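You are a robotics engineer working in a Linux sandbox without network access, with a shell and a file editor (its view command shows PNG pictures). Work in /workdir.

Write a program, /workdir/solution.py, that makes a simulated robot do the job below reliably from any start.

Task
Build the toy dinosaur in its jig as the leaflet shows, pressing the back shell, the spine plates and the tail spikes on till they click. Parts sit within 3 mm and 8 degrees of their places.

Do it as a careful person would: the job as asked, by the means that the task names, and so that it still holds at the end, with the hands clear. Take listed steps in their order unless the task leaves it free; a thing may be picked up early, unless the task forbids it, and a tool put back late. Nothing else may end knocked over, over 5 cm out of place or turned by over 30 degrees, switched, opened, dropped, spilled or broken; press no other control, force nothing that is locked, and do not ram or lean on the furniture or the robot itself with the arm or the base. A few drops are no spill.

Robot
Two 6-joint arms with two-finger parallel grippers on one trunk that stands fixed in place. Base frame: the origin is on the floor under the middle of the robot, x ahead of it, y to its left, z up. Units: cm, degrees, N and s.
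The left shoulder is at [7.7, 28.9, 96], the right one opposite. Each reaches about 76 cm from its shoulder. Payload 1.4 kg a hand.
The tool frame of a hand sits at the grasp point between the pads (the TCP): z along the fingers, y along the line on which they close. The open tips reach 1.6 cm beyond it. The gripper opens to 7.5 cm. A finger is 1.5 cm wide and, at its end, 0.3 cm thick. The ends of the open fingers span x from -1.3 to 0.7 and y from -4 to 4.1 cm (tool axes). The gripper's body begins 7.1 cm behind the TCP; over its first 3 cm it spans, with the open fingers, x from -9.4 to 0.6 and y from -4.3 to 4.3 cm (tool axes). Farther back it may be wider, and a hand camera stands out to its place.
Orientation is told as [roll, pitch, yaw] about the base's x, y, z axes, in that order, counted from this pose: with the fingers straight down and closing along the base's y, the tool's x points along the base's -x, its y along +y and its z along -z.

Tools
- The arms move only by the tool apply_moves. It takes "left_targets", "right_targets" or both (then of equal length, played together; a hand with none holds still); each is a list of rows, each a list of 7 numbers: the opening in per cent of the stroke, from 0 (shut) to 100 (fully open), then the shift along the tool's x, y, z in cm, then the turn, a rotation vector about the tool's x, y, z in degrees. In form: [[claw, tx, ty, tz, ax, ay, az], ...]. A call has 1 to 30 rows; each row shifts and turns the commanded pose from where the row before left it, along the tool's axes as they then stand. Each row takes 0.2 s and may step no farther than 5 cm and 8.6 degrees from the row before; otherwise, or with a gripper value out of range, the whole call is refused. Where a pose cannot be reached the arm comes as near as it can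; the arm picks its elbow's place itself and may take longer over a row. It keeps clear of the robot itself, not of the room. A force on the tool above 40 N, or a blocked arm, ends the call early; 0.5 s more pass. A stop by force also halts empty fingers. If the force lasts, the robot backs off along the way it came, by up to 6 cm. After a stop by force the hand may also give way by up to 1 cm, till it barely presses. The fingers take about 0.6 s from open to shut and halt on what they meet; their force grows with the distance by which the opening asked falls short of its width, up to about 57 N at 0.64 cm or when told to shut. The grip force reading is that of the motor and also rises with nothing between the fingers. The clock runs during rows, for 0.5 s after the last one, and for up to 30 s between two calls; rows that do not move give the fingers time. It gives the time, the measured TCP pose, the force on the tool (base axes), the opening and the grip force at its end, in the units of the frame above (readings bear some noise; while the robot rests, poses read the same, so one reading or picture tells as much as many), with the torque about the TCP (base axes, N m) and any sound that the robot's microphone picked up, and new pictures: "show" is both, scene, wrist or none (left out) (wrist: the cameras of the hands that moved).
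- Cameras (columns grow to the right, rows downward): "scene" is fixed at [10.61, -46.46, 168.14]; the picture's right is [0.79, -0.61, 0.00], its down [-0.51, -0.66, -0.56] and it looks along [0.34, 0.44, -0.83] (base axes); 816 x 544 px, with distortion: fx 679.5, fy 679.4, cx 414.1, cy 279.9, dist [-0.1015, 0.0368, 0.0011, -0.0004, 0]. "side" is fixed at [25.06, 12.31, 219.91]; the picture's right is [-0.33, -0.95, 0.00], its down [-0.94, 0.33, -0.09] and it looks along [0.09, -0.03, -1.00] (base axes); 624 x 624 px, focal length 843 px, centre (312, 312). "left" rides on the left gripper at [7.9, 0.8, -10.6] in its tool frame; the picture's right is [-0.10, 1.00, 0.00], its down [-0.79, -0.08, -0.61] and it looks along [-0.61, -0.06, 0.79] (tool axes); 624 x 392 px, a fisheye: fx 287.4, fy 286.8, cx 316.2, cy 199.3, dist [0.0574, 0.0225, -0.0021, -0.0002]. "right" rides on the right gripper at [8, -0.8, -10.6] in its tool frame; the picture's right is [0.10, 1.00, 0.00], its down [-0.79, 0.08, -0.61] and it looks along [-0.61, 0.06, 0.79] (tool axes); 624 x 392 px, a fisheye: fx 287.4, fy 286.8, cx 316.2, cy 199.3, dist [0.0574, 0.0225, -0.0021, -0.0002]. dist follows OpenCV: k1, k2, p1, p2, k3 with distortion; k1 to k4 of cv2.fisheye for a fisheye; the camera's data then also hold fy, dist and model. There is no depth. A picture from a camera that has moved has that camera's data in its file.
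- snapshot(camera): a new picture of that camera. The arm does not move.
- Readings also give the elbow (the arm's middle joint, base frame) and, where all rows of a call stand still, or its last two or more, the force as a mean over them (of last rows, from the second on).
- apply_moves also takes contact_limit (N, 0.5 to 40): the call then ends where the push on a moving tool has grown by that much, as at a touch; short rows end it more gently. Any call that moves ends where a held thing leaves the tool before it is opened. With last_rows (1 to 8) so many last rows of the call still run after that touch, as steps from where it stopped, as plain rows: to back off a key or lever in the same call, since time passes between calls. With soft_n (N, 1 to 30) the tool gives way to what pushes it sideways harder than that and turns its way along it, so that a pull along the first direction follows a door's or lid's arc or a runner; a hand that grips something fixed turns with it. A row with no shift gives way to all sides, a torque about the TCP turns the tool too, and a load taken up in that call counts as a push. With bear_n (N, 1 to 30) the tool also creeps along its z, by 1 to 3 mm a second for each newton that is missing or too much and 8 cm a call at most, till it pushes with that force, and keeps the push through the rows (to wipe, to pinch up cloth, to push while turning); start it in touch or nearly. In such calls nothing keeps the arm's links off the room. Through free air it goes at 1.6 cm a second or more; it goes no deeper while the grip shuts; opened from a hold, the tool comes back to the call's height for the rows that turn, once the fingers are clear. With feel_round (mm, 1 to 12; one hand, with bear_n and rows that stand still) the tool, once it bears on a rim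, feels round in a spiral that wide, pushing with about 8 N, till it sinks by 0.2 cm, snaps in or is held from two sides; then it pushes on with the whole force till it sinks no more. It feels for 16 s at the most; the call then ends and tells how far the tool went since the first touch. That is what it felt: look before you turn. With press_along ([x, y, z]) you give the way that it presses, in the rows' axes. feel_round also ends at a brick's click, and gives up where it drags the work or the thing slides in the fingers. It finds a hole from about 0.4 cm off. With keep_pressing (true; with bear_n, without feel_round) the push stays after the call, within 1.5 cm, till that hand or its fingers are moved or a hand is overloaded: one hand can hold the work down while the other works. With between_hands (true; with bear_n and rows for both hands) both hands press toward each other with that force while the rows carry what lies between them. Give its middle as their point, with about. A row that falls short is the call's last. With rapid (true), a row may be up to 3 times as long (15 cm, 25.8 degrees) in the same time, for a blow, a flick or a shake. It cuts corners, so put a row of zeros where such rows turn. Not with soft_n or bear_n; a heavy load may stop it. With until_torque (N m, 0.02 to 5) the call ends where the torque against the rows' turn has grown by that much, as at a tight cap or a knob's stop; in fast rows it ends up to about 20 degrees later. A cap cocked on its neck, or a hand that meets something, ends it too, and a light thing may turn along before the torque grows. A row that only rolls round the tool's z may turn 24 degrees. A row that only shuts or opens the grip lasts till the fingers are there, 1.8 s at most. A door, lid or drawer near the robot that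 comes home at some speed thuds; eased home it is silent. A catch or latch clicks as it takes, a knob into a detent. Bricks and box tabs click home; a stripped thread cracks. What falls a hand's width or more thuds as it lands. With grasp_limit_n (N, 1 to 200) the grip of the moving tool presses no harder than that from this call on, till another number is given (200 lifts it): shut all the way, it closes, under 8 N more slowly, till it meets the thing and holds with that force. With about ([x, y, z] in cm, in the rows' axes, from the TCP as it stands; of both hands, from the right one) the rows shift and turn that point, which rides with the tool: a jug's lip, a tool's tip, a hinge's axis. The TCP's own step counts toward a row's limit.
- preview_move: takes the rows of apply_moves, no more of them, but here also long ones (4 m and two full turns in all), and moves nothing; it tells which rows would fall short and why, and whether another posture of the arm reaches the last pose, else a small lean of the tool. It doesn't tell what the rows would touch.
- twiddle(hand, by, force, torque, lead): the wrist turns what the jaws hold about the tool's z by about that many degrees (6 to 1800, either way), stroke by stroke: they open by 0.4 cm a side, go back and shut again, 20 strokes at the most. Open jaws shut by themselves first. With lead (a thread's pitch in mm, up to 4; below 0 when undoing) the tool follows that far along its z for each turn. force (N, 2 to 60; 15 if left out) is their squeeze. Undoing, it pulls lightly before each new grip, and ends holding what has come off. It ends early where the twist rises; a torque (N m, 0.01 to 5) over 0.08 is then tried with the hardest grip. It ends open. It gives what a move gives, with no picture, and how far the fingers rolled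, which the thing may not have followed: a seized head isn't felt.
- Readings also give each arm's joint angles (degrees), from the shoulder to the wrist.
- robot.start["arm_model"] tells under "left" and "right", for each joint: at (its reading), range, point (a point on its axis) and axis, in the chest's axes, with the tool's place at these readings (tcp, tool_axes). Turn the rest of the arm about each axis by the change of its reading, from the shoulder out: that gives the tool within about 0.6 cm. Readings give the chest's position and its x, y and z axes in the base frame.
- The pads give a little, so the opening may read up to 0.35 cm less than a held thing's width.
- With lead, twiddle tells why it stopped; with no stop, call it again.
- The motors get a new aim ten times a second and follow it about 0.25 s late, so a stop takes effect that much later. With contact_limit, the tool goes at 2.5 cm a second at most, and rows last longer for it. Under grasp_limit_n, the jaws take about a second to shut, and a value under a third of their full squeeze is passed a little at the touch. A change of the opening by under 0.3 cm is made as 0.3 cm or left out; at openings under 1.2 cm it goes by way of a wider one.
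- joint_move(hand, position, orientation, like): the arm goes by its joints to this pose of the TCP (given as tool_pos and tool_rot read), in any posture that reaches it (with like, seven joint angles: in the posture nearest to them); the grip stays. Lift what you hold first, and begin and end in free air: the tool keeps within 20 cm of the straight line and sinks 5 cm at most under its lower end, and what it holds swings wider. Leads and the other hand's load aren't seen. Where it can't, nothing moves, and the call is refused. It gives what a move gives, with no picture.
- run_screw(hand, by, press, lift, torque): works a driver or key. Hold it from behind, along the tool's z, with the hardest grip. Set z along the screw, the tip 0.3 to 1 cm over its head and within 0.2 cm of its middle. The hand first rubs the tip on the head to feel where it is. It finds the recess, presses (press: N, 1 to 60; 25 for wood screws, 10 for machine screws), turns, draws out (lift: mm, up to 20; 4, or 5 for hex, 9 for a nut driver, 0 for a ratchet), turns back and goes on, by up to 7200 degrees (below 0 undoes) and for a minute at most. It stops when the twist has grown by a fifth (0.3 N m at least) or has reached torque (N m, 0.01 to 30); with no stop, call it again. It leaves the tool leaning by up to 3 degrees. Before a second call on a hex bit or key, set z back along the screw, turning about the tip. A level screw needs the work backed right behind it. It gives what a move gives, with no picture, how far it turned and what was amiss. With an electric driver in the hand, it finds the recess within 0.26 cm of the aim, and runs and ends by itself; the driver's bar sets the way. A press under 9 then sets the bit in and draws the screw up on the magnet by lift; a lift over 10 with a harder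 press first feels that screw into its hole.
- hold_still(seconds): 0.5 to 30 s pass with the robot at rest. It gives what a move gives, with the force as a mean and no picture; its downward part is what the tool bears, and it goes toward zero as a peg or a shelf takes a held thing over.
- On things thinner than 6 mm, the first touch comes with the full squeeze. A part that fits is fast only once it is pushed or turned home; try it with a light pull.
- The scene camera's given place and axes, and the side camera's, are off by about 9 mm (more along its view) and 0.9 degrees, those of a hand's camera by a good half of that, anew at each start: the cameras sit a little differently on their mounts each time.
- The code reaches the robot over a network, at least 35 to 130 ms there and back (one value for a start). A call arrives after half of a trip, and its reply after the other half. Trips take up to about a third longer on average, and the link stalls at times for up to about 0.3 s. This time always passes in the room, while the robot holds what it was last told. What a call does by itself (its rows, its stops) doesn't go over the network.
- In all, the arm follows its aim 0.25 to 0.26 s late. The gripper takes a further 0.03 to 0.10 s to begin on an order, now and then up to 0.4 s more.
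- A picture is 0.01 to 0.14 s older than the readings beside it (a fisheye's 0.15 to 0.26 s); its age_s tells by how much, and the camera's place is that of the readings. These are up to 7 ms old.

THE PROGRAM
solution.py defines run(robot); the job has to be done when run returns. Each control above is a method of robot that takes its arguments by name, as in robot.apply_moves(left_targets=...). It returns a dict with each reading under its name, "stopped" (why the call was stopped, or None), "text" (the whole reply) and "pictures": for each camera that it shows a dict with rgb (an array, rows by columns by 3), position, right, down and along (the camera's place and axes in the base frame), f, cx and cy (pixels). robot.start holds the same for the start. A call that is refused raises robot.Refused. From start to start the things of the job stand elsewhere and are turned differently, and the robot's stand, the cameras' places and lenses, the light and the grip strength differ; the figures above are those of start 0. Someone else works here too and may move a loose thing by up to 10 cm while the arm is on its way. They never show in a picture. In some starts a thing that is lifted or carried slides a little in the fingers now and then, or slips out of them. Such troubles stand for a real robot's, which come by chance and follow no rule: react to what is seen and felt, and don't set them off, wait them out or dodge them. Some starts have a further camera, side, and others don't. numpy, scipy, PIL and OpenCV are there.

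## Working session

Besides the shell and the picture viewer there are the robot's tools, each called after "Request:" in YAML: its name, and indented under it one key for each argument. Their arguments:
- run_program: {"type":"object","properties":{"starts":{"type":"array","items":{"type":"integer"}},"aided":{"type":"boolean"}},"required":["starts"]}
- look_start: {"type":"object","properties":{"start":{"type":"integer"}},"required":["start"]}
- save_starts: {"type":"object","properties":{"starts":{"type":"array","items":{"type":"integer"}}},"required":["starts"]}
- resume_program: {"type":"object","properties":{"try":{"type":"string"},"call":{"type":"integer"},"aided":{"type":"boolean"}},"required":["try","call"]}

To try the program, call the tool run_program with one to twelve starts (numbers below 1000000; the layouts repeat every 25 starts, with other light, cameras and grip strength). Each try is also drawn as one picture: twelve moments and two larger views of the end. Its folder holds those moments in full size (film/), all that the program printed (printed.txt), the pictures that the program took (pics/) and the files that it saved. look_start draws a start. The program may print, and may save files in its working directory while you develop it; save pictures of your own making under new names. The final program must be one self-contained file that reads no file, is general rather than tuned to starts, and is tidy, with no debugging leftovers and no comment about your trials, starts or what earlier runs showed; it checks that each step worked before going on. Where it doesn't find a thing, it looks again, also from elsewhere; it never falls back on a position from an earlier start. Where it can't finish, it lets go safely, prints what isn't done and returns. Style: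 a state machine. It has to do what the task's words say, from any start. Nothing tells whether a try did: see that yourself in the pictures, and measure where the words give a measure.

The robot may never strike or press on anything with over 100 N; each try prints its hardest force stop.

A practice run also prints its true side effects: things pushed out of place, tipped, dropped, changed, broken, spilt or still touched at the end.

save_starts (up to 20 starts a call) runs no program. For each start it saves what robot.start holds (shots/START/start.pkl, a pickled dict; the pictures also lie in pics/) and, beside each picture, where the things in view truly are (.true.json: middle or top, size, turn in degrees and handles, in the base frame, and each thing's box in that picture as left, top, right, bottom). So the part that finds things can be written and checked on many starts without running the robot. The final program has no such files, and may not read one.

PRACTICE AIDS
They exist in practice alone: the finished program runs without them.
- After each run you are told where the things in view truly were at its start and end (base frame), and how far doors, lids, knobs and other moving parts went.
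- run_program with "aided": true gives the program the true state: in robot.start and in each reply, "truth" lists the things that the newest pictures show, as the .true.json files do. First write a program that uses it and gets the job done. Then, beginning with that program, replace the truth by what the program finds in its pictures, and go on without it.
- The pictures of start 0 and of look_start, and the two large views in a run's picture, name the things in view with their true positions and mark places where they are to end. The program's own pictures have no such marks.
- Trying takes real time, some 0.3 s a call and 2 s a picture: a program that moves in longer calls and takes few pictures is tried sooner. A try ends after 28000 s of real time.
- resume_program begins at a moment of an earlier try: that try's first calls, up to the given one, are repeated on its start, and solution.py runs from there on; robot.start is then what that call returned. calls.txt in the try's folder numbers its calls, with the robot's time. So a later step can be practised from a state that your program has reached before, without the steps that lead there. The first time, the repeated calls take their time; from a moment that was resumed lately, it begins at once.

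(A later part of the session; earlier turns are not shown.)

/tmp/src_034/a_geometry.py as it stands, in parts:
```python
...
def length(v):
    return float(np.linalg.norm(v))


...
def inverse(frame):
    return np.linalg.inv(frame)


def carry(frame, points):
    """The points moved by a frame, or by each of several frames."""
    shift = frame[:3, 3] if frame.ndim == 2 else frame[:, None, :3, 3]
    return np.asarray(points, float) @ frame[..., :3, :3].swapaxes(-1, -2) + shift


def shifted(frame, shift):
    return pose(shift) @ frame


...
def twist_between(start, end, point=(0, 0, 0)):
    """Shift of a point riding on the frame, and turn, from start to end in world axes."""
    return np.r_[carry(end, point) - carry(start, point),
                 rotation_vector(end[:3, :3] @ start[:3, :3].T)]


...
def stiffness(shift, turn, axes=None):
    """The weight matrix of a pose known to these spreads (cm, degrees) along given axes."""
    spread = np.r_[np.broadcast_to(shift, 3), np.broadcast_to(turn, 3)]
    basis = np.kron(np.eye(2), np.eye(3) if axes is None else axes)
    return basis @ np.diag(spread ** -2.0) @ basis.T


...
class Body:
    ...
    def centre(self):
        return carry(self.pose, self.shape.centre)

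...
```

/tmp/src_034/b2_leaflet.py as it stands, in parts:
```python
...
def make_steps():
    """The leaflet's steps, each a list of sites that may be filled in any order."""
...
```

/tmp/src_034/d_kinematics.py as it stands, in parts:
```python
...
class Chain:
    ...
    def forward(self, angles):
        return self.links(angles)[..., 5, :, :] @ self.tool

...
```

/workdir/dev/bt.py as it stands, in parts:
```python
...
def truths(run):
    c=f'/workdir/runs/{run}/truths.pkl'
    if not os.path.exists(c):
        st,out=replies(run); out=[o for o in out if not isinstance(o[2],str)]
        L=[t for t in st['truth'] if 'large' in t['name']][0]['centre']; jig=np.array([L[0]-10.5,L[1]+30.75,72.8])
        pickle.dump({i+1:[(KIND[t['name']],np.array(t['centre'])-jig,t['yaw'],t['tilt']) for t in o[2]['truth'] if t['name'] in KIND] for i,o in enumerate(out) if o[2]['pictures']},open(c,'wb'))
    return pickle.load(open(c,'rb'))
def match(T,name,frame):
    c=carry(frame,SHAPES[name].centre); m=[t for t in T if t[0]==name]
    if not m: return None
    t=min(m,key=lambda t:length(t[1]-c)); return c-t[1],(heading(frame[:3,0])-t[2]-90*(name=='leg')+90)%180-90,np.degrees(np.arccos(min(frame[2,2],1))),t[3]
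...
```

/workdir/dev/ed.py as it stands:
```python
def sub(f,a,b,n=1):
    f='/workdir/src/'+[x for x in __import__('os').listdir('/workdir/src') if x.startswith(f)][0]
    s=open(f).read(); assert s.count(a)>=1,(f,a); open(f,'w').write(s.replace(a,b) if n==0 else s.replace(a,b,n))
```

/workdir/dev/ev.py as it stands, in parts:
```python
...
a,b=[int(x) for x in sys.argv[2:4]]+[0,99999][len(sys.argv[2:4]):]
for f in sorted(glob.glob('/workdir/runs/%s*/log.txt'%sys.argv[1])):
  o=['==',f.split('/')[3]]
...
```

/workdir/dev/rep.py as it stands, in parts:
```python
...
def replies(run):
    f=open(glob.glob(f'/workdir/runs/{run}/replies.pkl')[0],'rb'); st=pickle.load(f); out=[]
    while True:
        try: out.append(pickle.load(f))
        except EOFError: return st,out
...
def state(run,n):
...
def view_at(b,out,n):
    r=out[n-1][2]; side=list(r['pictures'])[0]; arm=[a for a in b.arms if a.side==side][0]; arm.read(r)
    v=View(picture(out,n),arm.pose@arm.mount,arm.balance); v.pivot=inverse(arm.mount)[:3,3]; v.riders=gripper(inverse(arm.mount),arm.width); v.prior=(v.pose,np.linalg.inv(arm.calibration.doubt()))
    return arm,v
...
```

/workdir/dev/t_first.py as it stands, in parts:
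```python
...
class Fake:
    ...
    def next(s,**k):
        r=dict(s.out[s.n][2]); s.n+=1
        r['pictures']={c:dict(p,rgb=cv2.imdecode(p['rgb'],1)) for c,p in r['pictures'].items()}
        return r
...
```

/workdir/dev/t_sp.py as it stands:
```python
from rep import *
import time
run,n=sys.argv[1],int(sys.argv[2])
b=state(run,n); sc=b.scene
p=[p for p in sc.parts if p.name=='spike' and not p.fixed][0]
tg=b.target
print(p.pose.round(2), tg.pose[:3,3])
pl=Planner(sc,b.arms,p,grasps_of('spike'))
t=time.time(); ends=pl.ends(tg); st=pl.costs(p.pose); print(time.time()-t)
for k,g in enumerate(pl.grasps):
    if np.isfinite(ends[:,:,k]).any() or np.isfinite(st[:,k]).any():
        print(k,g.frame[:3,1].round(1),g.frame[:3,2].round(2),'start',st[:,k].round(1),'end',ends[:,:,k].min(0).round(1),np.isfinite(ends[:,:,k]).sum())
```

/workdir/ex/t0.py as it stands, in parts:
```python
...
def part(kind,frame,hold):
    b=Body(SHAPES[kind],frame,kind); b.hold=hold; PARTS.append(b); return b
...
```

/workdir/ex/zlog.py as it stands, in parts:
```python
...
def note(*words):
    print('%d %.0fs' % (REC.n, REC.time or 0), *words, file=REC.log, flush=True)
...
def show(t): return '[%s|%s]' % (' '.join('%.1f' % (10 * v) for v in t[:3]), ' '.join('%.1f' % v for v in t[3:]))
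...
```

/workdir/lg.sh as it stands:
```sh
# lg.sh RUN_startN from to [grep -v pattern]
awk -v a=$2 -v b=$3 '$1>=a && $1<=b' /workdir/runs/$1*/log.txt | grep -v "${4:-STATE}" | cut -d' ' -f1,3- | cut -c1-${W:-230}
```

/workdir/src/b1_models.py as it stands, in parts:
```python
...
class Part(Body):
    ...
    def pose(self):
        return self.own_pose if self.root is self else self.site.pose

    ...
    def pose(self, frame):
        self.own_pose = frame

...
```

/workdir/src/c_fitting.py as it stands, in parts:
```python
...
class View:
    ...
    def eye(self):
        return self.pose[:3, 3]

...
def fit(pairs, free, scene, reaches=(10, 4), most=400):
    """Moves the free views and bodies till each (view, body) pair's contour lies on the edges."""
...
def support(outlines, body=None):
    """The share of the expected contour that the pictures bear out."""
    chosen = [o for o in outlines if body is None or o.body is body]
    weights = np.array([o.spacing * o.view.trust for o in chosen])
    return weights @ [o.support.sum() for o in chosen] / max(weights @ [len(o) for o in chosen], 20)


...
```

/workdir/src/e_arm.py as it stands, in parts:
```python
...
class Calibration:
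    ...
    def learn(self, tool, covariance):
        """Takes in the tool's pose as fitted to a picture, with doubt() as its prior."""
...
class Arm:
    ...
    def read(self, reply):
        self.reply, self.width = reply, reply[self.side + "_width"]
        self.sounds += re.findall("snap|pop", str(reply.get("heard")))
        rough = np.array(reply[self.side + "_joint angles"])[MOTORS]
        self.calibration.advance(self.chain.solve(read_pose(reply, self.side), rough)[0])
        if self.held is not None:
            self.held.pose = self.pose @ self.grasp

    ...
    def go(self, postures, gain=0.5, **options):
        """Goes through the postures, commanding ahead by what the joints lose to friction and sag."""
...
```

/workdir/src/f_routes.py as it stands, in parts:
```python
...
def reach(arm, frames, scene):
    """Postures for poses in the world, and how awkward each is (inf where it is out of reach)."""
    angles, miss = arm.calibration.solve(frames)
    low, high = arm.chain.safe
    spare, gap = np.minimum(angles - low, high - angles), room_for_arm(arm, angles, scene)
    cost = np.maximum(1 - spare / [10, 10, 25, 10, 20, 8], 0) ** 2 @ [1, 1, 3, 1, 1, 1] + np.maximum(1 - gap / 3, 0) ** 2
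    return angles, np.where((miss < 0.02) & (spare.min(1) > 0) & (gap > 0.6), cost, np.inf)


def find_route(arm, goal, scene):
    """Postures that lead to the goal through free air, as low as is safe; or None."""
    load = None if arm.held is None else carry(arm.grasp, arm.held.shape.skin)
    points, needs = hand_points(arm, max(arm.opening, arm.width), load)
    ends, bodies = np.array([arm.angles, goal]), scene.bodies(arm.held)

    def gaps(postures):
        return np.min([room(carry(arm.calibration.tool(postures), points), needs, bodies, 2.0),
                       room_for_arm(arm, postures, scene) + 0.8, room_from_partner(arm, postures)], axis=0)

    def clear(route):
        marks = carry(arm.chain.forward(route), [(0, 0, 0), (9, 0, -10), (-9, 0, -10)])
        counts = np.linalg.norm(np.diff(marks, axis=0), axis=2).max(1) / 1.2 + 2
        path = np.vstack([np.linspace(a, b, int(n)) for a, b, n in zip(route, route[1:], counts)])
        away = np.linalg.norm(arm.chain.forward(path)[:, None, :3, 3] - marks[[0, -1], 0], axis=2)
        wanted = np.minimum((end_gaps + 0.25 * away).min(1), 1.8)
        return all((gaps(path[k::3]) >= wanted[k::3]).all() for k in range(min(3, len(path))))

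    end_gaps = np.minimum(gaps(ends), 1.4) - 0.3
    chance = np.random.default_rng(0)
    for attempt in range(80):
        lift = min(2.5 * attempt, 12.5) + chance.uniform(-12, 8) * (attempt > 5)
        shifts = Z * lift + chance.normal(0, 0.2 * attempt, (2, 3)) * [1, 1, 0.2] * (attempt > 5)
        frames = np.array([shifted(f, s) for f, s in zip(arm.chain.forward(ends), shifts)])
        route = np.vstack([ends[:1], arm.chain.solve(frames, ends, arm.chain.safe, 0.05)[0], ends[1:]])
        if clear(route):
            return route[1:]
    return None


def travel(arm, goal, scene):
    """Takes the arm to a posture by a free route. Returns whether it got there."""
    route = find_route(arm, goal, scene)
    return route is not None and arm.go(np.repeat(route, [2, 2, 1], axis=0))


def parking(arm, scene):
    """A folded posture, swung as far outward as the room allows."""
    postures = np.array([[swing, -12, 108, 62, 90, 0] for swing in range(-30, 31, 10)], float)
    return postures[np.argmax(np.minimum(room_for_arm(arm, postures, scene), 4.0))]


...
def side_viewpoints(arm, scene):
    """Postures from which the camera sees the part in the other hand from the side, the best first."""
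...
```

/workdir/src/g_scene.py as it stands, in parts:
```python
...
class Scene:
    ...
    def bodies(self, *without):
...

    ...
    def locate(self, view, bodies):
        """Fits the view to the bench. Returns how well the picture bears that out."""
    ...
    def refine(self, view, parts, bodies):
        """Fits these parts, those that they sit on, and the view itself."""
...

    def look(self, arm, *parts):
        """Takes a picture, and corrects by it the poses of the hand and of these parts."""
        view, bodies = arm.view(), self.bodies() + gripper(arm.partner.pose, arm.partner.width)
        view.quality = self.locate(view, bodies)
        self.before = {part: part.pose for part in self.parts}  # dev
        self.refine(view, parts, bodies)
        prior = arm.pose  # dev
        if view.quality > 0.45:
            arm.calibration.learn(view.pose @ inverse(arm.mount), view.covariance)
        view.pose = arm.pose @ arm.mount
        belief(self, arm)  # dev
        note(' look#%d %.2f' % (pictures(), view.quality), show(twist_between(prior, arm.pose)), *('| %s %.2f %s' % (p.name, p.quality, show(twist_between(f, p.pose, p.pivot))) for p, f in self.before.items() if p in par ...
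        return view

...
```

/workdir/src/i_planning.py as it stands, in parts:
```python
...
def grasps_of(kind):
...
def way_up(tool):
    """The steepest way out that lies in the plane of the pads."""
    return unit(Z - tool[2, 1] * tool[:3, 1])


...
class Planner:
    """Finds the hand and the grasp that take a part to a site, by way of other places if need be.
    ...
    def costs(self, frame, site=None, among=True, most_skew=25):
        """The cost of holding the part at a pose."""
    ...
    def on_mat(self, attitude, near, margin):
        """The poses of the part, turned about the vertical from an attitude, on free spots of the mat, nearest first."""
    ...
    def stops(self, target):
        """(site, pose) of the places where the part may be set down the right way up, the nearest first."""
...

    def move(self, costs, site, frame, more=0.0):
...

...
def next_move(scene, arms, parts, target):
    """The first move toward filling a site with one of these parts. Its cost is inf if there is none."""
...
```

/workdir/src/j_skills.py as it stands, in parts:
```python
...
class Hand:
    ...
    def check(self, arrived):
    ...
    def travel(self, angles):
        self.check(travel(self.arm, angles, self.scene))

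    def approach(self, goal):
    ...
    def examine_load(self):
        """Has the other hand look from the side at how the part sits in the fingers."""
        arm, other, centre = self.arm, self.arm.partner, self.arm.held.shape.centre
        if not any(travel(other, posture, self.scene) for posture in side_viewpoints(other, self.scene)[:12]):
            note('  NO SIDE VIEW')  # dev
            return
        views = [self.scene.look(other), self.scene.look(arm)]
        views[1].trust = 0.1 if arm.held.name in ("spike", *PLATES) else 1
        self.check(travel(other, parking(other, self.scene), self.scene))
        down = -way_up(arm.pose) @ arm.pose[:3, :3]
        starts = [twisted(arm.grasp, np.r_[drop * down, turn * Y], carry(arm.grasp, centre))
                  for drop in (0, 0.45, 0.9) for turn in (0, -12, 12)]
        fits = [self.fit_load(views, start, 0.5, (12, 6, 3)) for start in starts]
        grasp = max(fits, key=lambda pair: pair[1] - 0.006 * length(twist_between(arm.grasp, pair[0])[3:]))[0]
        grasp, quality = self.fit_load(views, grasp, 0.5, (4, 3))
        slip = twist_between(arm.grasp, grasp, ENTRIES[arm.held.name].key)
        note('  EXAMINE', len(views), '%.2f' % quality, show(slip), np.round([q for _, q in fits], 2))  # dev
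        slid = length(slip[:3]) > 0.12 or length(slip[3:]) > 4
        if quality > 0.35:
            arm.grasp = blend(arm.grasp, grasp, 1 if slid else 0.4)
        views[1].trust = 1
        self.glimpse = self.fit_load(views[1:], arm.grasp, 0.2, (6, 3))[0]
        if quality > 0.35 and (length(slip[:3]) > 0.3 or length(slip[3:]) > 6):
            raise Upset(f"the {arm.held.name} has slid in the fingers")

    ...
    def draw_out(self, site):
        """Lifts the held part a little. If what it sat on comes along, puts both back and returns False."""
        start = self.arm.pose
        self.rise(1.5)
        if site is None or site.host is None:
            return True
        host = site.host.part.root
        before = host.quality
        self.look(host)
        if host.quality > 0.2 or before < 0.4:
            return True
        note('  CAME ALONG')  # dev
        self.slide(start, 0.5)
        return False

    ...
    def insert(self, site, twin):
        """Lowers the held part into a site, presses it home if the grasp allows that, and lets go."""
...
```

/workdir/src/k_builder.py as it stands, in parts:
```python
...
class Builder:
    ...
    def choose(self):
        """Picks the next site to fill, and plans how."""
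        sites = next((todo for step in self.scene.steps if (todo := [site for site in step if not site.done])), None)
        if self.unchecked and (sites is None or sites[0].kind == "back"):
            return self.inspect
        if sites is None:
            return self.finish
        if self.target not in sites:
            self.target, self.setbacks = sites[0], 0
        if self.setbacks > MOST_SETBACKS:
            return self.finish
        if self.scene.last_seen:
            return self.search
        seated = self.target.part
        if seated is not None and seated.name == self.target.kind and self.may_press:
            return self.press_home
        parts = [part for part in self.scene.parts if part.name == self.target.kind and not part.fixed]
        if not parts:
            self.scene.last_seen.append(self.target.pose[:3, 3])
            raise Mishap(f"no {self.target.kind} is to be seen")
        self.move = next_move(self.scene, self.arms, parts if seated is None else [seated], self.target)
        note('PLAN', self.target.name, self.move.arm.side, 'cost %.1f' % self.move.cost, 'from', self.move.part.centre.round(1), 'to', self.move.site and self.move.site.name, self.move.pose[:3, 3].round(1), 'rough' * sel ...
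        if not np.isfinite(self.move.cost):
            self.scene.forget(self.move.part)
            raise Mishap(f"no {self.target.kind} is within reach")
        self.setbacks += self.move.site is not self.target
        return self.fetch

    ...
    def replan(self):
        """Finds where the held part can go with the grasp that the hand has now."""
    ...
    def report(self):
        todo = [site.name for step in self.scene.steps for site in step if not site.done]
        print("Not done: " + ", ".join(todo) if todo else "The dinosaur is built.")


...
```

```bash
cd /workdir/dev && python3 - <<'E'
from rep import *
for run,ns in (('034_start37',(1299,1300,1301,1302)),('034_start42',(698,699))):
    st,out=replies(run)
    for n in ns:
        name,kw,r=out[n-1]
        print(run,n,name,[k+':%d'%len(v) for k,v in kw.items() if 'targ' in k],(r if isinstance(r,str) else r['text'])[:330].replace('\n',' | '))
E
cat ../src/d_kinematics.py | sed -n 1,40p
```

```text
034_start37 1299 apply_moves ['right_targets:1'] time: 1543.0 | left_tool_pos: [28.58, 43.36, 101.65] | left_tool_rot: [0.2, -22.0, 30.1] | left_wrist_force: [0.5, 0.6, -0.4] | left_ft_torque: [0.04, -0.06, -0.01] | left_width: 1.5 | left_grasp_force: 0.0 | left_joint angles: [-30.6, -12.3, 0.0, 107.4, 62.8, 90.0, -0.4] | left_elbow: [2.89, 28.2, 121.8] | right_tool_pos: [31.66, -17.07, 78.62] | 
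034_start37 1300 joint_move [] time: 1543.9 | left_tool_pos: [28.64, 43.3, 101.63] | left_tool_rot: [0.1, -22.0, 30.2] | left_wrist_force: [0.3, 0.6, 0.6] | left_ft_torque: [0.01, -0.04, -0.05] | left_width: 1.5 | left_grasp_force: 0.0 | left_joint angles: [-30.4, -12.3, 0.0, 107.4, 62.8, 90.0, -0.2] | left_elbow: [2.89, 28.2, 121.8] | right_tool_pos: [31.66, -17.08, 78.61] | ri
034_start37 1301 apply_moves ['right_targets:1'] time: 1544.7 | left_tool_pos: [28.64, 43.3, 101.63] | left_tool_rot: [0.1, -22.0, 30.2] | left_wrist_force: [-1.1, 0.7, 0.0] | left_ft_torque: [-0.01, -0.04, -0.04] | left_width: 1.5 | left_grasp_force: 0.0 | left_joint angles: [-30.4, -12.3, 0.0, 107.4, 62.8, 90.0, -0.2] | left_elbow: [2.89, 28.2, 121.8] | right_tool_pos: [31.66, -17.08, 78.61] | 
034_start37 1302 joint_move [] it found no way there; nothing moved
034_start42 698 apply_moves ['right_targets:1'] time: 859.9 | left_tool_pos: [50.97, 10.01, 86.12] | left_tool_rot: [1.3, -1.8, 86.5] | left_wrist_force: [-5.1, 2.5, -1.4] | left_mean force: [-6.17, 2.14, -1.23] | left_ft_torque: [-0.01, -0.06, -0.01] | left_width: 5.28 | left_grasp_force: 51.0 | left_joint angles: [19.5, 54.1, 0.0, 52.3, 75.3, 91.4, 106.1] | left_elbow: [28.11, 22.2, 111.5] | r
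034_start42 699 apply_moves ['left_targets:1'] time: 860.8 | left_tool_pos: [50.97, 10.01, 86.12] | left_tool_rot: [1.3, -1.8, 86.5] | left_wrist_force: [-6.4, 1.7, -0.9] | left_mean force: [-6.08, 2.22, -1.14] | left_ft_torque: [0.02, -0.05, -0.02] | left_width: 5.28 | left_grasp_force: 51.3 | left_joint angles: [19.5, 54.1, 0.0, 52.3, 75.3, 91.4, 106.1] | left_elbow: [28.11, 22.2, 111.5] | ri


# ---------------------------------------------------------------- kinematics

MOTORS = [0, 1, 3, 4, 5, 6]


def read_pose(reply, side):
    roll, pitch, yaw = reply[side + "_tool_rot"]
    return pose(reply[side + "_tool_pos"], rotation(Z * yaw) @ rotation(Y * pitch) @ rotation(X * roll)) @ DOWN


class Chain:
    """One arm's joints in the base frame. Angles and poses may come in batches."""

    def __init__(self, start, side):
        model = start["arm_model"][side]
        chest = pose(start["chest position"], np.array(start["chest axes"]).T)
        self.home = np.array(model["at"])[MOTORS]
        self.low, self.high = np.array(model["range"])[MOTORS].T
        self.usable = (np.maximum(self.low + 0.5, [-180, -180, 21, -90, 10, -180]), self.high - 0.5)
        self.safe = (np.maximum(self.low + 5, [-180, -60, 30, -90, 25, -180]),
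                     np.minimum(self.high - 5, [180, 110, 170, 90, 155, 180]))
        self.points = carry(chest, np.array(model["point"])[MOTORS])
        self.axes = unit(np.array(model["axis"])[MOTORS] @ chest[:3, :3].T)
        left, _, right = np.linalg.svd(np.array(model["tool_axes"]).T)
        self.tool = chest @ pose(model["tcp"], left @ right)
        self.generators = np.zeros((6, 4, 4))
        for generator, axis, point in zip(self.generators, self.axes, self.points):
            generator[:3, :3] = np.cross(np.eye(3), axis)
            generator[:3, 3] = np.cross(point, axis)

    def links(self, angles):
        """How each of the six links has moved from the home posture."""
        turn = np.radians(angles - self.home)[..., None, None]
        links = np.eye(4) + np.sin(turn) * self.generators + (1 - np.cos(turn)) * (self.generators @ self.generators)
        for k in range(1, 6):
            links[..., k, :, :] = links[..., k - 1, :, :] @ links[..., k, :, :]
        return links
```

```bash
cd /workdir/dev && python3 - <<'E'
from rep import *
for run,a,b in (('034_start37',1296,1305),('034_start42',695,704)):
    st,out=replies(run)
    for n in range(a,b):
        name,kw,r=out[n-1]
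        t=r if isinstance(r,str) else ' '.join(l for l in r['text'].split('\n') if not re.match(r'(time|left_|right_|chest)',l))
        print(n,name,[k[0]+':%d'%len(v) for k,v in kw.items() if 'targ' in k],t[:260], '' if isinstance(r,str) else [np.round(r[s+'_joint angles']).astype(int).tolist() for s in ('left','right')])
E
cd ..; W=150 bash lg.sh 034_start42 690 706 xx; W=150 bash lg.sh 034_start37 1295 1308 xx
```

```text
1296 apply_moves ['r:2'] right joints allow a turn about the tool's z of: [180.0, -60.0] [[-31, -12, 0, 107, 63, 90, 0], [34, 45, 0, 71, 50, 72, -56]]
1297 apply_moves ['r:15'] right joints allow a turn about the tool's z of: [0.0, -140.0] [[-31, -12, 0, 107, 63, 90, 0], [31, 7, 0, 157, -21, 100, 12]]
1298 apply_moves ['r:1'] right joints allow a turn about the tool's z of: [0.0, -140.0] [[-31, -12, 0, 107, 63, 90, 0], [31, 7, 0, 157, -21, 100, 12]]
1299 apply_moves ['r:1'] right hand out of reach, approached as far as the arm can: row 1 (row 1: the arm would meet the robot's body; short by 1.3 cm and 1.0 degrees) right joints allow a turn about the tool's z of: [0.0, -140.0] [[-31, -12, 0, 107, 63, 90, 0], [31, 7, 0, 158, -23, 100, 12]]
1300 joint_move []  [[-30, -12, 0, 107, 63, 90, 0], [31, 7, 0, 158, -23, 100, 12]]
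1301 apply_moves ['r:1'] right hand out of reach, approached as far as the arm can: row 1 (row 1: the arm would meet the robot's body; short by 0.7 cm and 1.0 degrees) right joints allow a turn about the tool's z of: [0.0, -140.0] [[-30, -12, 0, 107, 63, 90, 0], [31, 7, 0, 158, -23, 100, 12]]
1302 joint_move [] it found no way there; nothing moved 
1303 apply_moves ['r:17'] right hand out of reach, approached as far as the arm can: row 1 (row 1: the arm would meet the robot's body; short by 0.7 cm and 1.0 degrees) right joints allow a turn about the tool's z of: [0.0, -140.0] [[-30, -12, 0, 108, 63, 90, 0], [31, 7, 0, 158, -23, 100, 12]]
1304 joint_move []  [[-30, -12, 0, 108, 63, 90, 0], [31, 7, 0, 158, -23, 100, 12]]
695 apply_moves ['l:27'] left joints allow a turn about the tool's z of: [30.0, -10.0] [[20, 54, 0, 52, 75, 91, 106], [-30, -13, 0, 108, 63, 90, -1]]
696 apply_moves ['l:1'] left joints allow a turn about the tool's z of: [30.0, -10.0] [[20, 54, 0, 52, 75, 91, 106], [-30, -13, 0, 108, 63, 90, -1]]
697 apply_moves ['r:20'] right joints allow a turn about the tool's z of: [10.0, -60.0] [[20, 54, 0, 52, 75, 91, 106], [52, 45, 0, 63, 74, 128, 105]]
698 apply_moves ['r:1'] right joints allow a turn about the tool's z of: [10.0, -60.0] [[20, 54, 0, 52, 75, 91, 106], [52, 45, 0, 63, 74, 128, 105]]
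699 apply_moves ['l:1'] left joints allow a turn about the tool's z of: [30.0, -10.0] [[20, 54, 0, 52, 75, 91, 106], [52, 45, 0, 63, 74, 128, 105]]
700 apply_moves ['l:1'] left joints allow a turn about the tool's z of: [30.0, -10.0] [[20, 54, 0, 52, 75, 91, 106], [52, 46, 0, 63, 74, 128, 105]]
701 apply_moves ['l:1'] left joints allow a turn about the tool's z of: [30.0, -10.0] [[19, 55, 0, 49, 79, 91, 106], [52, 46, 0, 63, 74, 128, 105]]
702 apply_moves ['l:2'] left joints allow a turn about the tool's z of: [20.0, -10.0] [[19, 54, 0, 46, 82, 92, 106], [52, 46, 0, 63, 74, 128, 105]]
703 joint_move []  [[19, 54, 0, 45, 82, 92, 106], [52, 46, 0, 63, 74, 128, 105]]
690  look#690 0.60 [-0.0 -0.2 0.1|-0.0 0.0 0.0] | back 0.60 [0.6 0.1 -0.0|0.0 -0.1 0.2]
690   grasp [0.9 0.3 0.2|-0.0 -0.1 0.1] glimpse [0.0 0.0 -0.1|-0.0 0.0 0.0]
694 STATE deliver cpu 145
696  look#696 0.85 [0.0 0.1 0.4|-0.0 -0.0 0.0] | belly 0.72 [0.9 0.1 0.0|-0.0 -0.1 -0.1]
696   held 0.58 [0.2 -0.1 -1.1|-0.8 -0.0 0.1] w 5.28
698  look#698 0.73 [0.8 1.8 0.9|0.3 -0.1 0.2]
699  look#699 0.86 [-0.0 0.2 -0.1|0.0 0.0 0.0]
699 MISHAP the arm found no way
699 STATE recover cpu 147
704 STATE replan cpu 147
704 REPLAN cost 1.7 to back shell [ 0. -0.  0.]
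704 STATE deliver cpu 149
1295  look#1295 0.87 [0.1 -0.7 -1.1|-0.0 0.1 -0.1] | tail 0.84 [0.4 0.6 0.1|0.5 0.2 0.1]
1295 STATE choose cpu 147
1295 PLAN tail spike right cost 11.7 from [-13.8 -27.1   0.6] to tail spike [0. 0. 0.]  [[0.0, -1.0, 0.0], [0.79, 0.0, -0.61], [-1.02, 0.0, 1.69]]
1295 STATE fetch cpu 151
1298  look#1298 0.80 [0.7 1.4 -0.3|0.1 0.0 0.0] | spike 0.79 [-0.4 -0.2 -0.4|0.0 -0.1 0.2]
1299   ! apply_moves None None 
1299 MISHAP the arm found no way
1299 STATE recover cpu 151
1301   ! apply_moves None None 
1301 REFUSED joint_move it found no way there; nothing moved
1301 STATE choose cpu 151
1301 PLAN tail spike left cost 13.1 from [-13.8 -27.1   0.6] to tail spike [0. 0. 0.]  [[0.0, 1.0, 0.0], [0.87, 0.0, -0.5], [-1.11, 0.0, 1.56]]
1301 STATE fetch cpu 156
1302   ! apply_moves None None 
1302 MISHAP the arm found no way
1302 STATE recover cpu 156
1308 STATE choose cpu 156
1308 PLAN tail spike left cost 13.1 from [-13.8 -27.1   0.6] to tail spike [0. 0. 0.]  [[0.0, 1.0, 0.0], [0.87, 0.0, -0.5], [-1.11, 0.0, 1.56]]
1308 STATE fetch cpu 160
```

```bash
cd /workdir && python3 - <<'E'
import sys; sys.path.insert(0,'/workdir/dev')
from ed import sub
sub('f','''    chance = np.random.default_rng(0)
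    for attempt in range(80):
        lift = min(2.5 * attempt, 12.5) + chance.uniform(-12, 8) * (attempt > 5)
        shifts = Z * lift + chance.normal(0, 0.2 * attempt, (2, 3)) * [1, 1, 0.2] * (attempt > 5)
        frames = np.array([shifted(f, s) for f, s in zip(arm.chain.forward(ends), shifts)])
        route''','''    chance, tools = np.random.default_rng(0), arm.chain.forward(ends)
    for attempt in range(200):
        shifts = np.tile(Z * 2.5 * attempt, (2, 1))
        if attempt > 5:
            shifts = Z * chance.uniform(0, 16, (2, 1)) - tools[:, :3, 2] * chance.uniform(0, 14, (2, 1))
            shifts += chance.normal(0, min(0.15 * attempt, 10), (2, 3)) * [1, 1, 0.2]
        frames = np.array([shifted(tool, shift) for tool, shift in zip(tools, shifts)])
        route''')
sub('f','''        if clear(route):
            return route[1:]
    return None


def travel(arm, goal, scene):
    """Takes the arm to a posture by a free route. Returns whether it got there."""
    route = find_route(arm, goal, scene)
    return route is not None and arm.go(np.repeat(route, [2, 2, 1], axis=0))
''','''        if clear(route):
            return np.repeat(route, [1, 2, 2, 1], axis=0)
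    return None
''')
sub('f','''"""Postures that lead to the goal through free air, as low as is safe; or None."""''','''"""Postures that lead from the present one to the goal through free air, as low as is safe; or None."""''')
sub('f','''np.maximum(1 - gap / 3, 0) ** 2''','''4 * np.maximum(1 - gap / 2.5, 0) ** 2''')
sub('j','''        self.check(travel(self.arm, angles, self.scene))
''','''        route = find_route(self.arm, angles, self.scene)
        self.check(route is not None and self.arm.go(route[1:]))
''')
sub('j','''        if not any(travel(other, posture, self.scene) for posture in side_viewpoints(other, self.scene)[:12]):
            note('  NO SIDE VIEW')  # dev
            return
''','''        routes = (find_route(other, posture, self.scene) for posture in side_viewpoints(other, self.scene)[:8])
        route = next((route for route in routes if route is not None), None)
        if route is None:
            note('  NO SIDE VIEW')  # dev
            return
        self.check(other.go(route[1:]))
''')
sub('j','''        self.check(travel(other, parking(other, self.scene), self.scene))
''','''        self.check(other.go(route[-2::-1]))
''')
sub('j','''        before = host.quality
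        self.look(host)
        if host.quality > 0.2 or before < 0.4:
            return True
''','''        if not self.scene.has_moved(host, self.look(host), self.arm.pose @ inverse(start)):
            return True
''')
sub('g','''    def look(self, arm, *parts):''','''    def has_moved(self, part, view, motion):
        """Whether a part, with all that is fast on it, fits a view better if it has moved like this."""
        before, pairs = part.pose, [(view, other) for other in self.parts if other.root is part]
        part.pose = motion @ before
        part.prior = (part.pose, stiffness([0.4, 0.4, 0.25], 6))
        quality = support(fit(pairs, [part], self.bodies(), (12, 6, 4)))
        note('  lifted? %.2f %.2f' % (part.quality, quality), show(twist_between(before, part.pose, part.pivot)))  # dev
        moved = quality > part.quality + 0.05 and part.centre[2] > carry(before, part.shape.centre)[2] + 0.4
        part.pose = before
        return moved

    def look(self, arm, *parts):''')
E
grep -n "travel(" src/*.py | grep -v "self.travel\|hands\[arm\].travel"; cd dev; python3 t_route.py | cut -c1-220; cat > t_lift.py <<'E'
from rep import *
def test(run,n,n0):
    st,out=replies(run); out=[o for o in out if not isinstance(o[2],str)]; b=state(run,n); sc=b.scene; sc.flops=[]
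    site=b.move.site if b.move.site and any(a.held for a in b.arms) else b.move.part.site; host=site.host.part.root
    for m in (n0,n):
        arm,v=view_at(b,out,m); v.screens=[arm.beam]; sc.locate(v,sc.bodies()); sc.refine(v,[host],sc.bodies()); arm.calibration.learn(v.pose@inverse(arm.mount),v.covariance); v.pose=arm.pose@arm.mount
        if m==n0: start=arm.pose
    global note
    print(run,n,end=' '); note=lambda *a:print(*a,end=' ')
    print(sc.has_moved(host,v,shifted(np.eye(4),1.5*way_up(arm.pose))))
test('034_start45',755,739)
for f in sorted(glob.glob('/workdir/runs/034*/log.txt')):
    L=[l.split() for l in open(f)]; k=0
    for i,w in enumerate(L[:-1]):
        if len(w)>3 and w[2]=='seat' and L[i+1][2].startswith('look#') and int(L[i+1][0])-int(w[0])<4 and k<2 and 'start40' not in f: k+=1; test(f.split('/')[3],int(L[i+1][0]),int(w[0]))
E
python3 t_lift.py
```

```text
src/j_skills.py:43:    def travel(self, angles):
034_start37 1295 fetch 1299
    right [ 34.  45.  71.  50.  72. -56.] [ 31.   8. 157. -22. 100.  12.] [-14.5 -27.2   5.5] z [ 0.6  0.1 -0.8] gaps [] [5.  1.5] route 6 0.0s
034_start37 1301 fetch 1302
    left [-30. -12. 108.  63.  90.  -0.] [ 73.  72.  46.  62. 117. -89.] [-14.4 -27.2   5.5] z [ 0.5  0.1 -0.9] gaps [] [5.  0.8] route 6 0.0s
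034_start38 96 fetch 98
    left [-29. -12. 108.  63.  90.   1.] [ 19.  58.  61.  14.  81. -12.] [24.  23.2  9.1] z [ 0.6 -0.4 -0.7] gaps [('leaflet', np.float64(1.3))] [5. 5.] route 6 0.7s
034_start38 100 fetch 101
    left [-30. -13. 108.  62.  90.  -0.] [ 19.  58.  61.  14.  81. -12.] [24.  23.2  9.1] z [ 0.6 -0.4 -0.7] gaps [('leaflet', np.float64(1.3))] [5. 5.] route 6 0.7s
034_start42 694 deliver 699
034_start45 755 True
034_start37 1016 False
034_start39 934 False
034_start39 1230 False
034_start41 1555 False
034_start42 877 False
034_start42 1148 False
034_start43 966 False
034_start43 1243 False
034_start44 599 False
034_start44 1205 False
```

```bash
cd /workdir && python3 - <<'E'
import sys; sys.path.insert(0,'/workdir/dev')
from ed import sub
sub('f','    def clear(route):','    def clear(route, margin):')
sub('f','.min(1), 1.8)','.min(1), margin)')
sub('f','        if clear(route):','        if clear(route, 1.8 if attempt < 40 else 1.0):')
E
cd dev; python3 t_route.py | grep -o "route.*"; cat > fin.py <<'E'
# fin.py RUN : last truth of each part relative to its ideal place (mm, deg)
from bt import *
for f in sorted(glob.glob('/workdir/runs/%s*/log.txt'%sys.argv[1])):
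    run=f.split('/')[3]
    if 'is built' not in open(f.replace('log.txt','printed.txt')).read(): continue
    T=truths(run); ns=sorted(T)[-2:]; o=[run[-3:]]
    for step in make_steps()[:6]:
        for s in step:
            m=[m for n in ns if (m:=match(T[n],s.kind,s.ideal)) and length(m[0])<1.5]
            if not m: o.append(s.kind[:2]+'?'); continue
            m=m[-1]; o.append('%s(%.0f,%.0f,%.0f%s%s)'%(s.kind[:2],*(-10*m[0]+0.01),' y%.0f'%m[1] if abs(m[1])>2.5 else '',' t%d'%m[3] if m[3]>2 else ''))
    print(*o)
E
python3 fin.py 034 | sed 's/-0/0/g'; grep -h INSPECT ../runs/034_start{37,39,41,43,44}/log.txt | awk '$1>1000' | cut -c1-420
```

```text
route 6 0.0s
route 6 0.0s
route 6 0.4s
route 6 0.4s
t37 be(1,0,-1) le(1,0,0) le(-1,0,0) le(1,0,0) le(0,0,1) he(0,0,1) ta(2,-1,0) ba(1,0,0) sm(-1,0,1) me(0,0,1) la(1,0,1) me(1,0,1) sm(2,0,1 y-3) sm(0,0,0 y3) me(2,0,0) sm(2,0,1)
t39 be(0,0,-1) le(1,1,0) le(-1,0,0) le(1,0,1) le(-1,0,1) he(0,0,1) ta(1,-1,0) ba(0,0,0) sm(0,0,1) me(0,0,1) la(0,0,1) me(0,0,1) sm(0,0,1) sm(0,0,0) me(0,-1,0) sm(1,-1,1)
t41 be(0,1,-1) le(1,1,1 y-3) le(-1,1,0 y4) le(1,1,0) le(0,1,1 y3) he(1,2,1) ta(1,1,0) ba(0,1,0) sm(0,2,1) me(0,1,1) la(0,1,1) me(1,1,1) sm(1,2,1) sm(1,1,0) me(1,1,0) sm(1,1,1)
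t43 be(1,0,-1) le(1,1,0) le(0,1,0) le(2,1,0) le(1,1,0) he(0,1,1) ta(2,-1,0) ba(1,0,0) sm(0,0,1) me(1,0,1) la(1,0,1) me(2,0,1) sm(2,0,1) sm(0,1,0) me(2,-1,0) sm(2,-1,1)
t44 be(1,0,-1) le(2,0,0) le(0,0,0) le(2,0,0 y3) le(0,0,0) he(1,0,1) ta(2,-1,0) ba(1,0,0) sm(1,0,1) me(1,0,1) la(1,0,1) me(1,0,1) sm(1,0,1) sm(1,-1,0) me(2,0,0) sm(2,0,1)
1620 2003s INSPECT leg [0.73] [0.5 0.9 -0.4|0.2 -1.3 -0.3] leg [0.63] [-0.5 -0.5 0.7|1.5 -1.0 -0.5] leg [0.69] [-0.0 1.2 -0.7|-0.1 -0.8 1.5] leg [] [-0.2 -0.3 0.3|0.5 -1.1 -0.6] head [0.75] [0.6 0.3 0.6|0.3 -0.4 -1.1] tail [0.79] [0.7 0.1 -0.8|0.5 -1.2 -0.4]
1616 1852s INSPECT leg [0.81] [1.6 2.5 0.7|1.9 -0.1 1.0] leg [0.85] [-0.1 1.9 0.5|2.5 -0.8 -0.5] leg [0.67] [1.0 1.9 -0.5|1.8 0.3 1.3] leg [0.87] [-0.5 1.6 -0.8|2.9 -0.3 -1.3] head [] [0.1 -0.7 2.0|1.2 -0.1 0.7] tail [0.75] [1.4 1.1 -2.4|1.1 0.4 1.6]
1937 2337s INSPECT leg [0.8] [0.3 0.6 -0.0|0.4 -0.5 1.6] leg [0.87] [-0.1 0.0 0.6|1.0 -0.9 -0.4] leg [0.64 0.68] [0.8 0.6 -0.7|1.3 -0.3 0.8] leg [0.87] [-0.1 0.0 -0.1|0.2 -0.4 -0.5] head [0.82] [1.2 1.7 1.1|0.5 0.5 -1.5] tail [0.8] [0.7 1.5 -1.3|0.6 -0.7 -0.1]
1880 2384s INSPECT leg [0.81 0.66] [0.6 0.3 -1.1|-0.1 -0.9 -0.8] leg [0.69] [-0.4 0.4 0.0|-1.5 -1.7 -1.5] leg [0.63] [0.4 0.5 -0.1|-0.1 -1.1 -3.4] leg [0.81] [0.3 -0.3 1.0|-0.2 -2.3 -2.6] head [0.8  0.38] [0.3 1.6 -1.6|-0.7 -2.8 -1.2] tail [0.81] [-0.4 -1.3 1.9|-0.7 -1.1 -0.5]
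1797 2281s INSPECT leg [0.72] [0.6 1.4 0.1|1.3 -0.2 -0.7] leg [0.69] [-0.4 0.8 0.4|1.1 -0.1 -0.6] leg [0.6] [0.3 1.7 -0.4|1.3 -0.1 -0.2] leg [0.81] [-0.4 1.4 -0.1|1.7 -0.7 -1.9] head [0.76] [1.0 1.0 0.8|0.6 -0.8 -0.6] tail [0.77] [0.2 1.7 -1.0|0.3 -0.2 -0.0]
```

```bash
cd /workdir/dev && cat > t_nm.py <<'E'
from rep import *
for a in sys.argv[1:]:
    run,n=a.split(':'); b=state(run,int(n)); sc=b.scene; sc.flops=[]; t=time.time()
    held=[a for a in b.arms if a.held]
    if held: b.mishap=None; b.replan(); m=b.move
    else: m=next_move(sc,b.arms,[p for p in sc.parts if p.name==b.target.kind and not p.fixed],b.target)
    t0=m.part.pose@m.grasp.frame; t1=(m.pose if m.site is None else m.site.pose@m.pose)@m.grasp.frame
    print(a,'%.0fs'%(time.time()-t),m.arm.side,'cost %.1f'%m.cost,m.site and m.site.name,'part z',m.pose[:3,2].round(2),m.pose[:3,3].round(1),'rough',m.grasp.rough,m.grasp.frame[:3,1:].T.round(2).tolist(),'tool z,y',t0[:3,2].round(2),t0[2,1].round(2),'->',t1[:3,2].round(2),t1[2,1].round(2),flush=True)
E
(python3 t_nm.py 034_start47:497 034_start47:541 & python3 t_nm.py 034_start35:1477 034_start42:1353 034_start42:1682 034_start36:396; wait)
```

```text
034_start35:1477 29s right cost 16.7 None part z [ 0.5  -0.87  0.  ] [9.5 4.8 0.6] rough False [[0.0, 1.0, 0.0], [1.0, 0.0, 0.0], [-1.28, 0.0, 0.82]] tool z,y [-0.13  0.22 -0.97] -0.0 -> [ 0. -0. -1.] 0.0
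034_start42:1353 7s right cost 5.3 None part z [-0.14  0.01  0.99] [-10.4  -4.    0.7] rough False [[1.0, -0.02, -0.08], [-0.08, -0.32, -0.94], [0.14, 0.04, 2.23]] tool z,y [ 0.44 -0.02 -0.9 ] -0.01 -> [ 0.37 -0.24 -0.9 ] -0.01
034_start42:1682 10s left cost 53.9 None part z [-1.    0.03  0.  ] [-9.9  4.   0.3] rough True [[0.0, 0.0, 1.0], [0.0, 1.0, -0.0], [0.5, -1.48, 0.6]] tool z,y [-0. -0. -1.] 0.0 -> [-0. -0. -1.] 0.0
034_start47:497 55s right cost 67.4 None part z [ 0.35 -0.07  0.93] [ -9.7 -20.6   0.1] rough True [[-0.2, -0.36, -0.91], [-0.09, 0.93, -0.35], [3.39, -0.91, 1.57]] tool z,y [ 0.22  0.34 -0.91] 0.37 -> [ 0.72 -0.21 -0.66] -0.73
034_start36:396 35s left cost 13.1 None part z [0. 0. 1.] [ 4.  23.4  0. ] rough True [[0.85, -0.53, 0.0], [0.18, 0.29, -0.94], [0.27, -0.37, 5.6]] tool z,y [-0.34  0.01 -0.94] 0.0 -> [-0.29  0.18 -0.94] 0.0
034_start47:541 56s right cost 70.4 None part z [0.37 0.05 0.93] [-11.6 -24.6   0.2] rough True [[-0.27, -0.37, -0.89], [0.09, 0.91, -0.4], [3.2, -1.3, 1.63]] tool z,y [-0.3   0.28 -0.91] 0.37 -> [ 0.7   0.04 -0.72] -0.69
```

```bash
cd /workdir/dev && python3 t_sp.py 034_start35 1477 2>&1 | tail -1; sed -i 's/^b=state(run,n); sc=b.scene/b=state(run,n); sc=b.scene; sc.flops=[]/' t_sp.py; python3 t_sp.py 034_start35 1477 | awk '$2=="[0." && $3=="1."' | grep "0.87\|0.92\|0.79" ; cat t_flat.py; cat > t_fl2.py <<'E'
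from rep import *
b=state('034_start42',1682); sc=b.scene; sc.flops=[]
p=[p for p in sc.parts if p.name=='small plate' and not p.fixed][0]
pl=Planner(sc,b.arms,p,grasps_of(p.name))
S=np.min([pl.costs(f) for f in pl.on_mat(p.pose[:3,:3],np.zeros(3),2.0)[:300:5]],0)
E=np.min([pl.costs(f,s) for s,f in pl.stops(b.target)],0)
for k,g in enumerate(pl.grasps):
    if g.width>1 and g.frame[0,1]>0 and .3<abs(g.frame[1,2])<.95 and g.frame[1,2]*(p.pose[2,1])<0 and g.frame[2,2]<0: print(k,'z',g.frame[:3,2].round(2),'x',g.frame[:3,0].round(1),g.frame[:3,3].round(2),S[:,k].round(1),E[:,k].round(1))
print()
for k,g in enumerate(pl.grasps):
    if g.width>1 and g.frame[0,1]<0 and .3<abs(g.frame[1,2])<.95 and g.frame[1,2]*(p.pose[2,1])<0 and g.frame[2,2]<0: print(k,'z',g.frame[:3,2].round(2),'x',g.frame[:3,0].round(1),g.frame[:3,3].round(2),S[:,k].round(1),E[:,k].round(1))
E
python3 t_fl2.py | grep -v "\[inf inf\] \[inf inf\]"
```

```text
AttributeError: 'Scene' object has no attribute 'flops'
3 [0. 1. 0.] [-0.38  0.   -0.92] start [inf inf] end [5.1 3.9] 3
4 [0. 1. 0.] [-0.5   0.   -0.87] start [inf inf] end [6.5 5.7] 3
5 [0. 1. 0.] [-0.61  0.   -0.79] start [inf inf] end [8.5 inf] 1
32 [0. 1. 0.] [0.87 0.   0.5 ] start [inf 0.9] end [inf inf] 0
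33 [0. 1. 0.] [0.92 0.   0.38] start [inf 0.3] end [inf inf] 0
40 [0. 1. 0.] [ 0.87  0.   -0.5 ] start [inf inf] end [11.6  8.5] 5
41 [0. 1. 0.] [ 0.79  0.   -0.61] start [inf inf] end [10.3  7.1] 7
43 [0. 1. 0.] [ 0.61  0.   -0.79] start [inf inf] end [7.1 4.8] 8
44 [0. 1. 0.] [ 0.5   0.   -0.87] start [inf inf] end [6.4 3.2] 8
45 [0. 1. 0.] [ 0.38  0.   -0.92] start [inf inf] end [6.3 1.8] 7
99 [0. 1. 0.] [-0.38  0.   -0.92] start [inf inf] end [7.7 7.2] 3
100 [0. 1. 0.] [-0.5   0.   -0.87] start [inf inf] end [8.5 8.1] 3
101 [0. 1. 0.] [-0.61  0.   -0.79] start [inf inf] end [10.4  inf] 1
128 [0. 1. 0.] [0.87 0.   0.5 ] start [inf 3.9] end [inf inf] 0
129 [0. 1. 0.] [0.92 0.   0.38] start [inf 3.7] end [inf inf] 0
136 [0. 1. 0.] [ 0.87  0.   -0.5 ] start [inf inf] end [15.3 12.3] 5
137 [0. 1. 0.] [ 0.79  0.   -0.61] start [inf inf] end [13.9 10.7] 7
139 [0. 1. 0.] [ 0.61  0.   -0.79] start [inf inf] end [8.9 6.6] 9
140 [0. 1. 0.] [ 0.5   0.   -0.87] start [inf inf] end [8.3 5.2] 9
141 [0. 1. 0.] [ 0.38  0.   -0.92] start [inf inf] end [8.5 4.4] 7
from t_plan import *
def one(s,rng,kind,where):
    sc,arms=load(s)
    for step in sc.steps[:4]:
        for site in step:
            p=[p for p in sc.parts if p.name==site.kind and not p.fixed][0]; p.move_to(site.pose,site,True)
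    site=[x for x in sc.steps[4] if x.kind==kind][0]; p=[p for p in sc.parts if p.name==kind][0]
    for o in [o for o in sc.parts if o.name==kind and o is not p]: o.move_to(o.pose); sc.parts.remove(o)
    while True:
        xy=np.r_[rng.uniform(-12,13),rng.uniform(-35,15)] if where=='mat' else np.r_[rng.choice([-1,1])*rng.uniform(3.5,8),rng.uniform(-14,10)]
        p.move_to(pose(np.r_[xy,2],rotation(Z*rng.uniform(0,360))@rotation(X*90))@pose(-p.shape.centre)); r=sc.resting(p); p.pose=r[0]; p.lies_flat=True
        if len(r)==1 and not sc.overlaps(p) and p.centre[2]<1.6 and sc.bench[0].shape.clearance(carry(p.pose,p.shape.skin),0).min()>-.02: break
    msg='%d %s %s yaw%.0f: '%(s,kind[:2],p.centre.round(1),heading(-p.pose[:3,2])); t=time.process_time()
    for hop in range(5):
        w=next_move(sc,arms,[p],site)
        if not np.isfinite(w.cost): msg+='FAIL'; break
        msg+='%s%s%.0f(%s)'%('~' if w.grasp.rough else '',w.arm.side[0],w.cost,w.site.name[:4] if w.site else 'mat')
        p.move_to(w.pose if w.site is None else w.site.pose,w.site)
        if w.site is None: p.pose=sc.resting(p)[0]
        if w.site is site: break
    print(msg,'%.0fs'%(time.process_time()-t),flush=True)
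rng=np.random.default_rng(int(sys.argv[1]))
for k in range(int(sys.argv[3])): one(int(rng.choice(STARTS)),rng,PLATES[k%3],sys.argv[2])
197 z [ 0.    0.61 -0.79] x [0.  0.8 0.6] [ 0.   -1.27  1.71] [5. 5.] [inf inf]
198 z [ 0.    0.71 -0.71] x [0.  0.7 0.7] [ 0.   -1.36  1.54] [4.7 4.7] [inf inf]
199 z [ 0.    0.79 -0.61] x [0.  0.6 0.8] [ 0.   -1.44  1.35] [4.3 4.3] [inf inf]
200 z [ 0.    0.87 -0.5 ] x [0.  0.5 0.9] [ 0.   -1.49  1.16] [3.9 3.9] [inf inf]
201 z [ 0.    0.92 -0.38] x [0.  0.4 0.9] [ 0.   -1.51  0.97] [3.5 3.5] [inf inf]

147 z [ 0.    0.38 -0.92] x [ 0.  -0.9 -0.4] [ 0.   -0.49  2.06] [inf inf] [inf 3.3]
148 z [ 0.    0.5  -0.87] x [ 0.  -0.9 -0.5] [ 0.   -0.64  1.99] [inf inf] [inf 4.2]
149 z [ 0.    0.61 -0.79] x [ 0.  -0.8 -0.6] [ 0.   -0.78  1.9 ] [inf inf] [inf 5.3]
150 z [ 0.    0.71 -0.71] x [ 0.  -0.7 -0.7] [ 0.   -0.91  1.79] [inf inf] [inf 6.4]
151 z [ 0.    0.79 -0.61] x [ 0.  -0.6 -0.8] [ 0.   -1.02  1.66] [inf inf] [inf 7.4]
243 z [ 0.    0.38 -0.92] x [ 0.  -0.9 -0.4] [ 0.   -0.09  2.39] [inf inf] [inf  2.]
244 z [ 0.    0.5  -0.87] x [ 0.  -0.9 -0.5] [ 0.   -0.28  2.37] [inf inf] [inf 2.1]
245 z [ 0.    0.61 -0.79] x [ 0.  -0.8 -0.6] [ 0.   -0.47  2.32] [inf inf] [inf 2.4]
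246 z [ 0.    0.71 -0.71] x [ 0.  -0.7 -0.7] [ 0.   -0.66  2.25] [inf inf] [inf 2.7]
247 z [ 0.    0.79 -0.61] x [ 0.  -0.6 -0.8] [ 0.   -0.83  2.15] [inf inf] [inf 3.1]
248 z [ 0.    0.87 -0.5 ] x [ 0.  -0.5 -0.9] [ 0.   -0.99  2.03] [inf inf] [inf 10.]
339 z [ 0.    0.38 -0.92] x [ 0.  -0.9 -0.4] [ 0.   -1.01  2.01] [inf inf] [inf  4.]
340 z [ 0.    0.5  -0.87] x [ 0.  -0.9 -0.5] [ 0.   -1.15  1.87] [inf inf] [inf 6.5]
341 z [ 0.    0.61 -0.79] x [ 0.  -0.8 -0.6] [ 0.   -1.27  1.71] [inf inf] [ inf 10.6]
342 z [ 0.    0.71 -0.71] x [ 0.  -0.7 -0.7] [ 0.   -1.36  1.54] [inf inf] [ inf 12.6]
343 z [ 0.    0.79 -0.61] x [ 0.  -0.6 -0.8] [ 0.   -1.44  1.35] [4.3 4.3] [inf inf]
344 z [ 0.    0.87 -0.5 ] x [ 0.  -0.5 -0.9] [ 0.   -1.49  1.16] [3.9 3.9] [inf inf]
345 z [ 0.    0.92 -0.38] x [ 0.  -0.4 -0.9] [ 0.   -1.51  0.97] [3.5 3.5] [inf inf]
```

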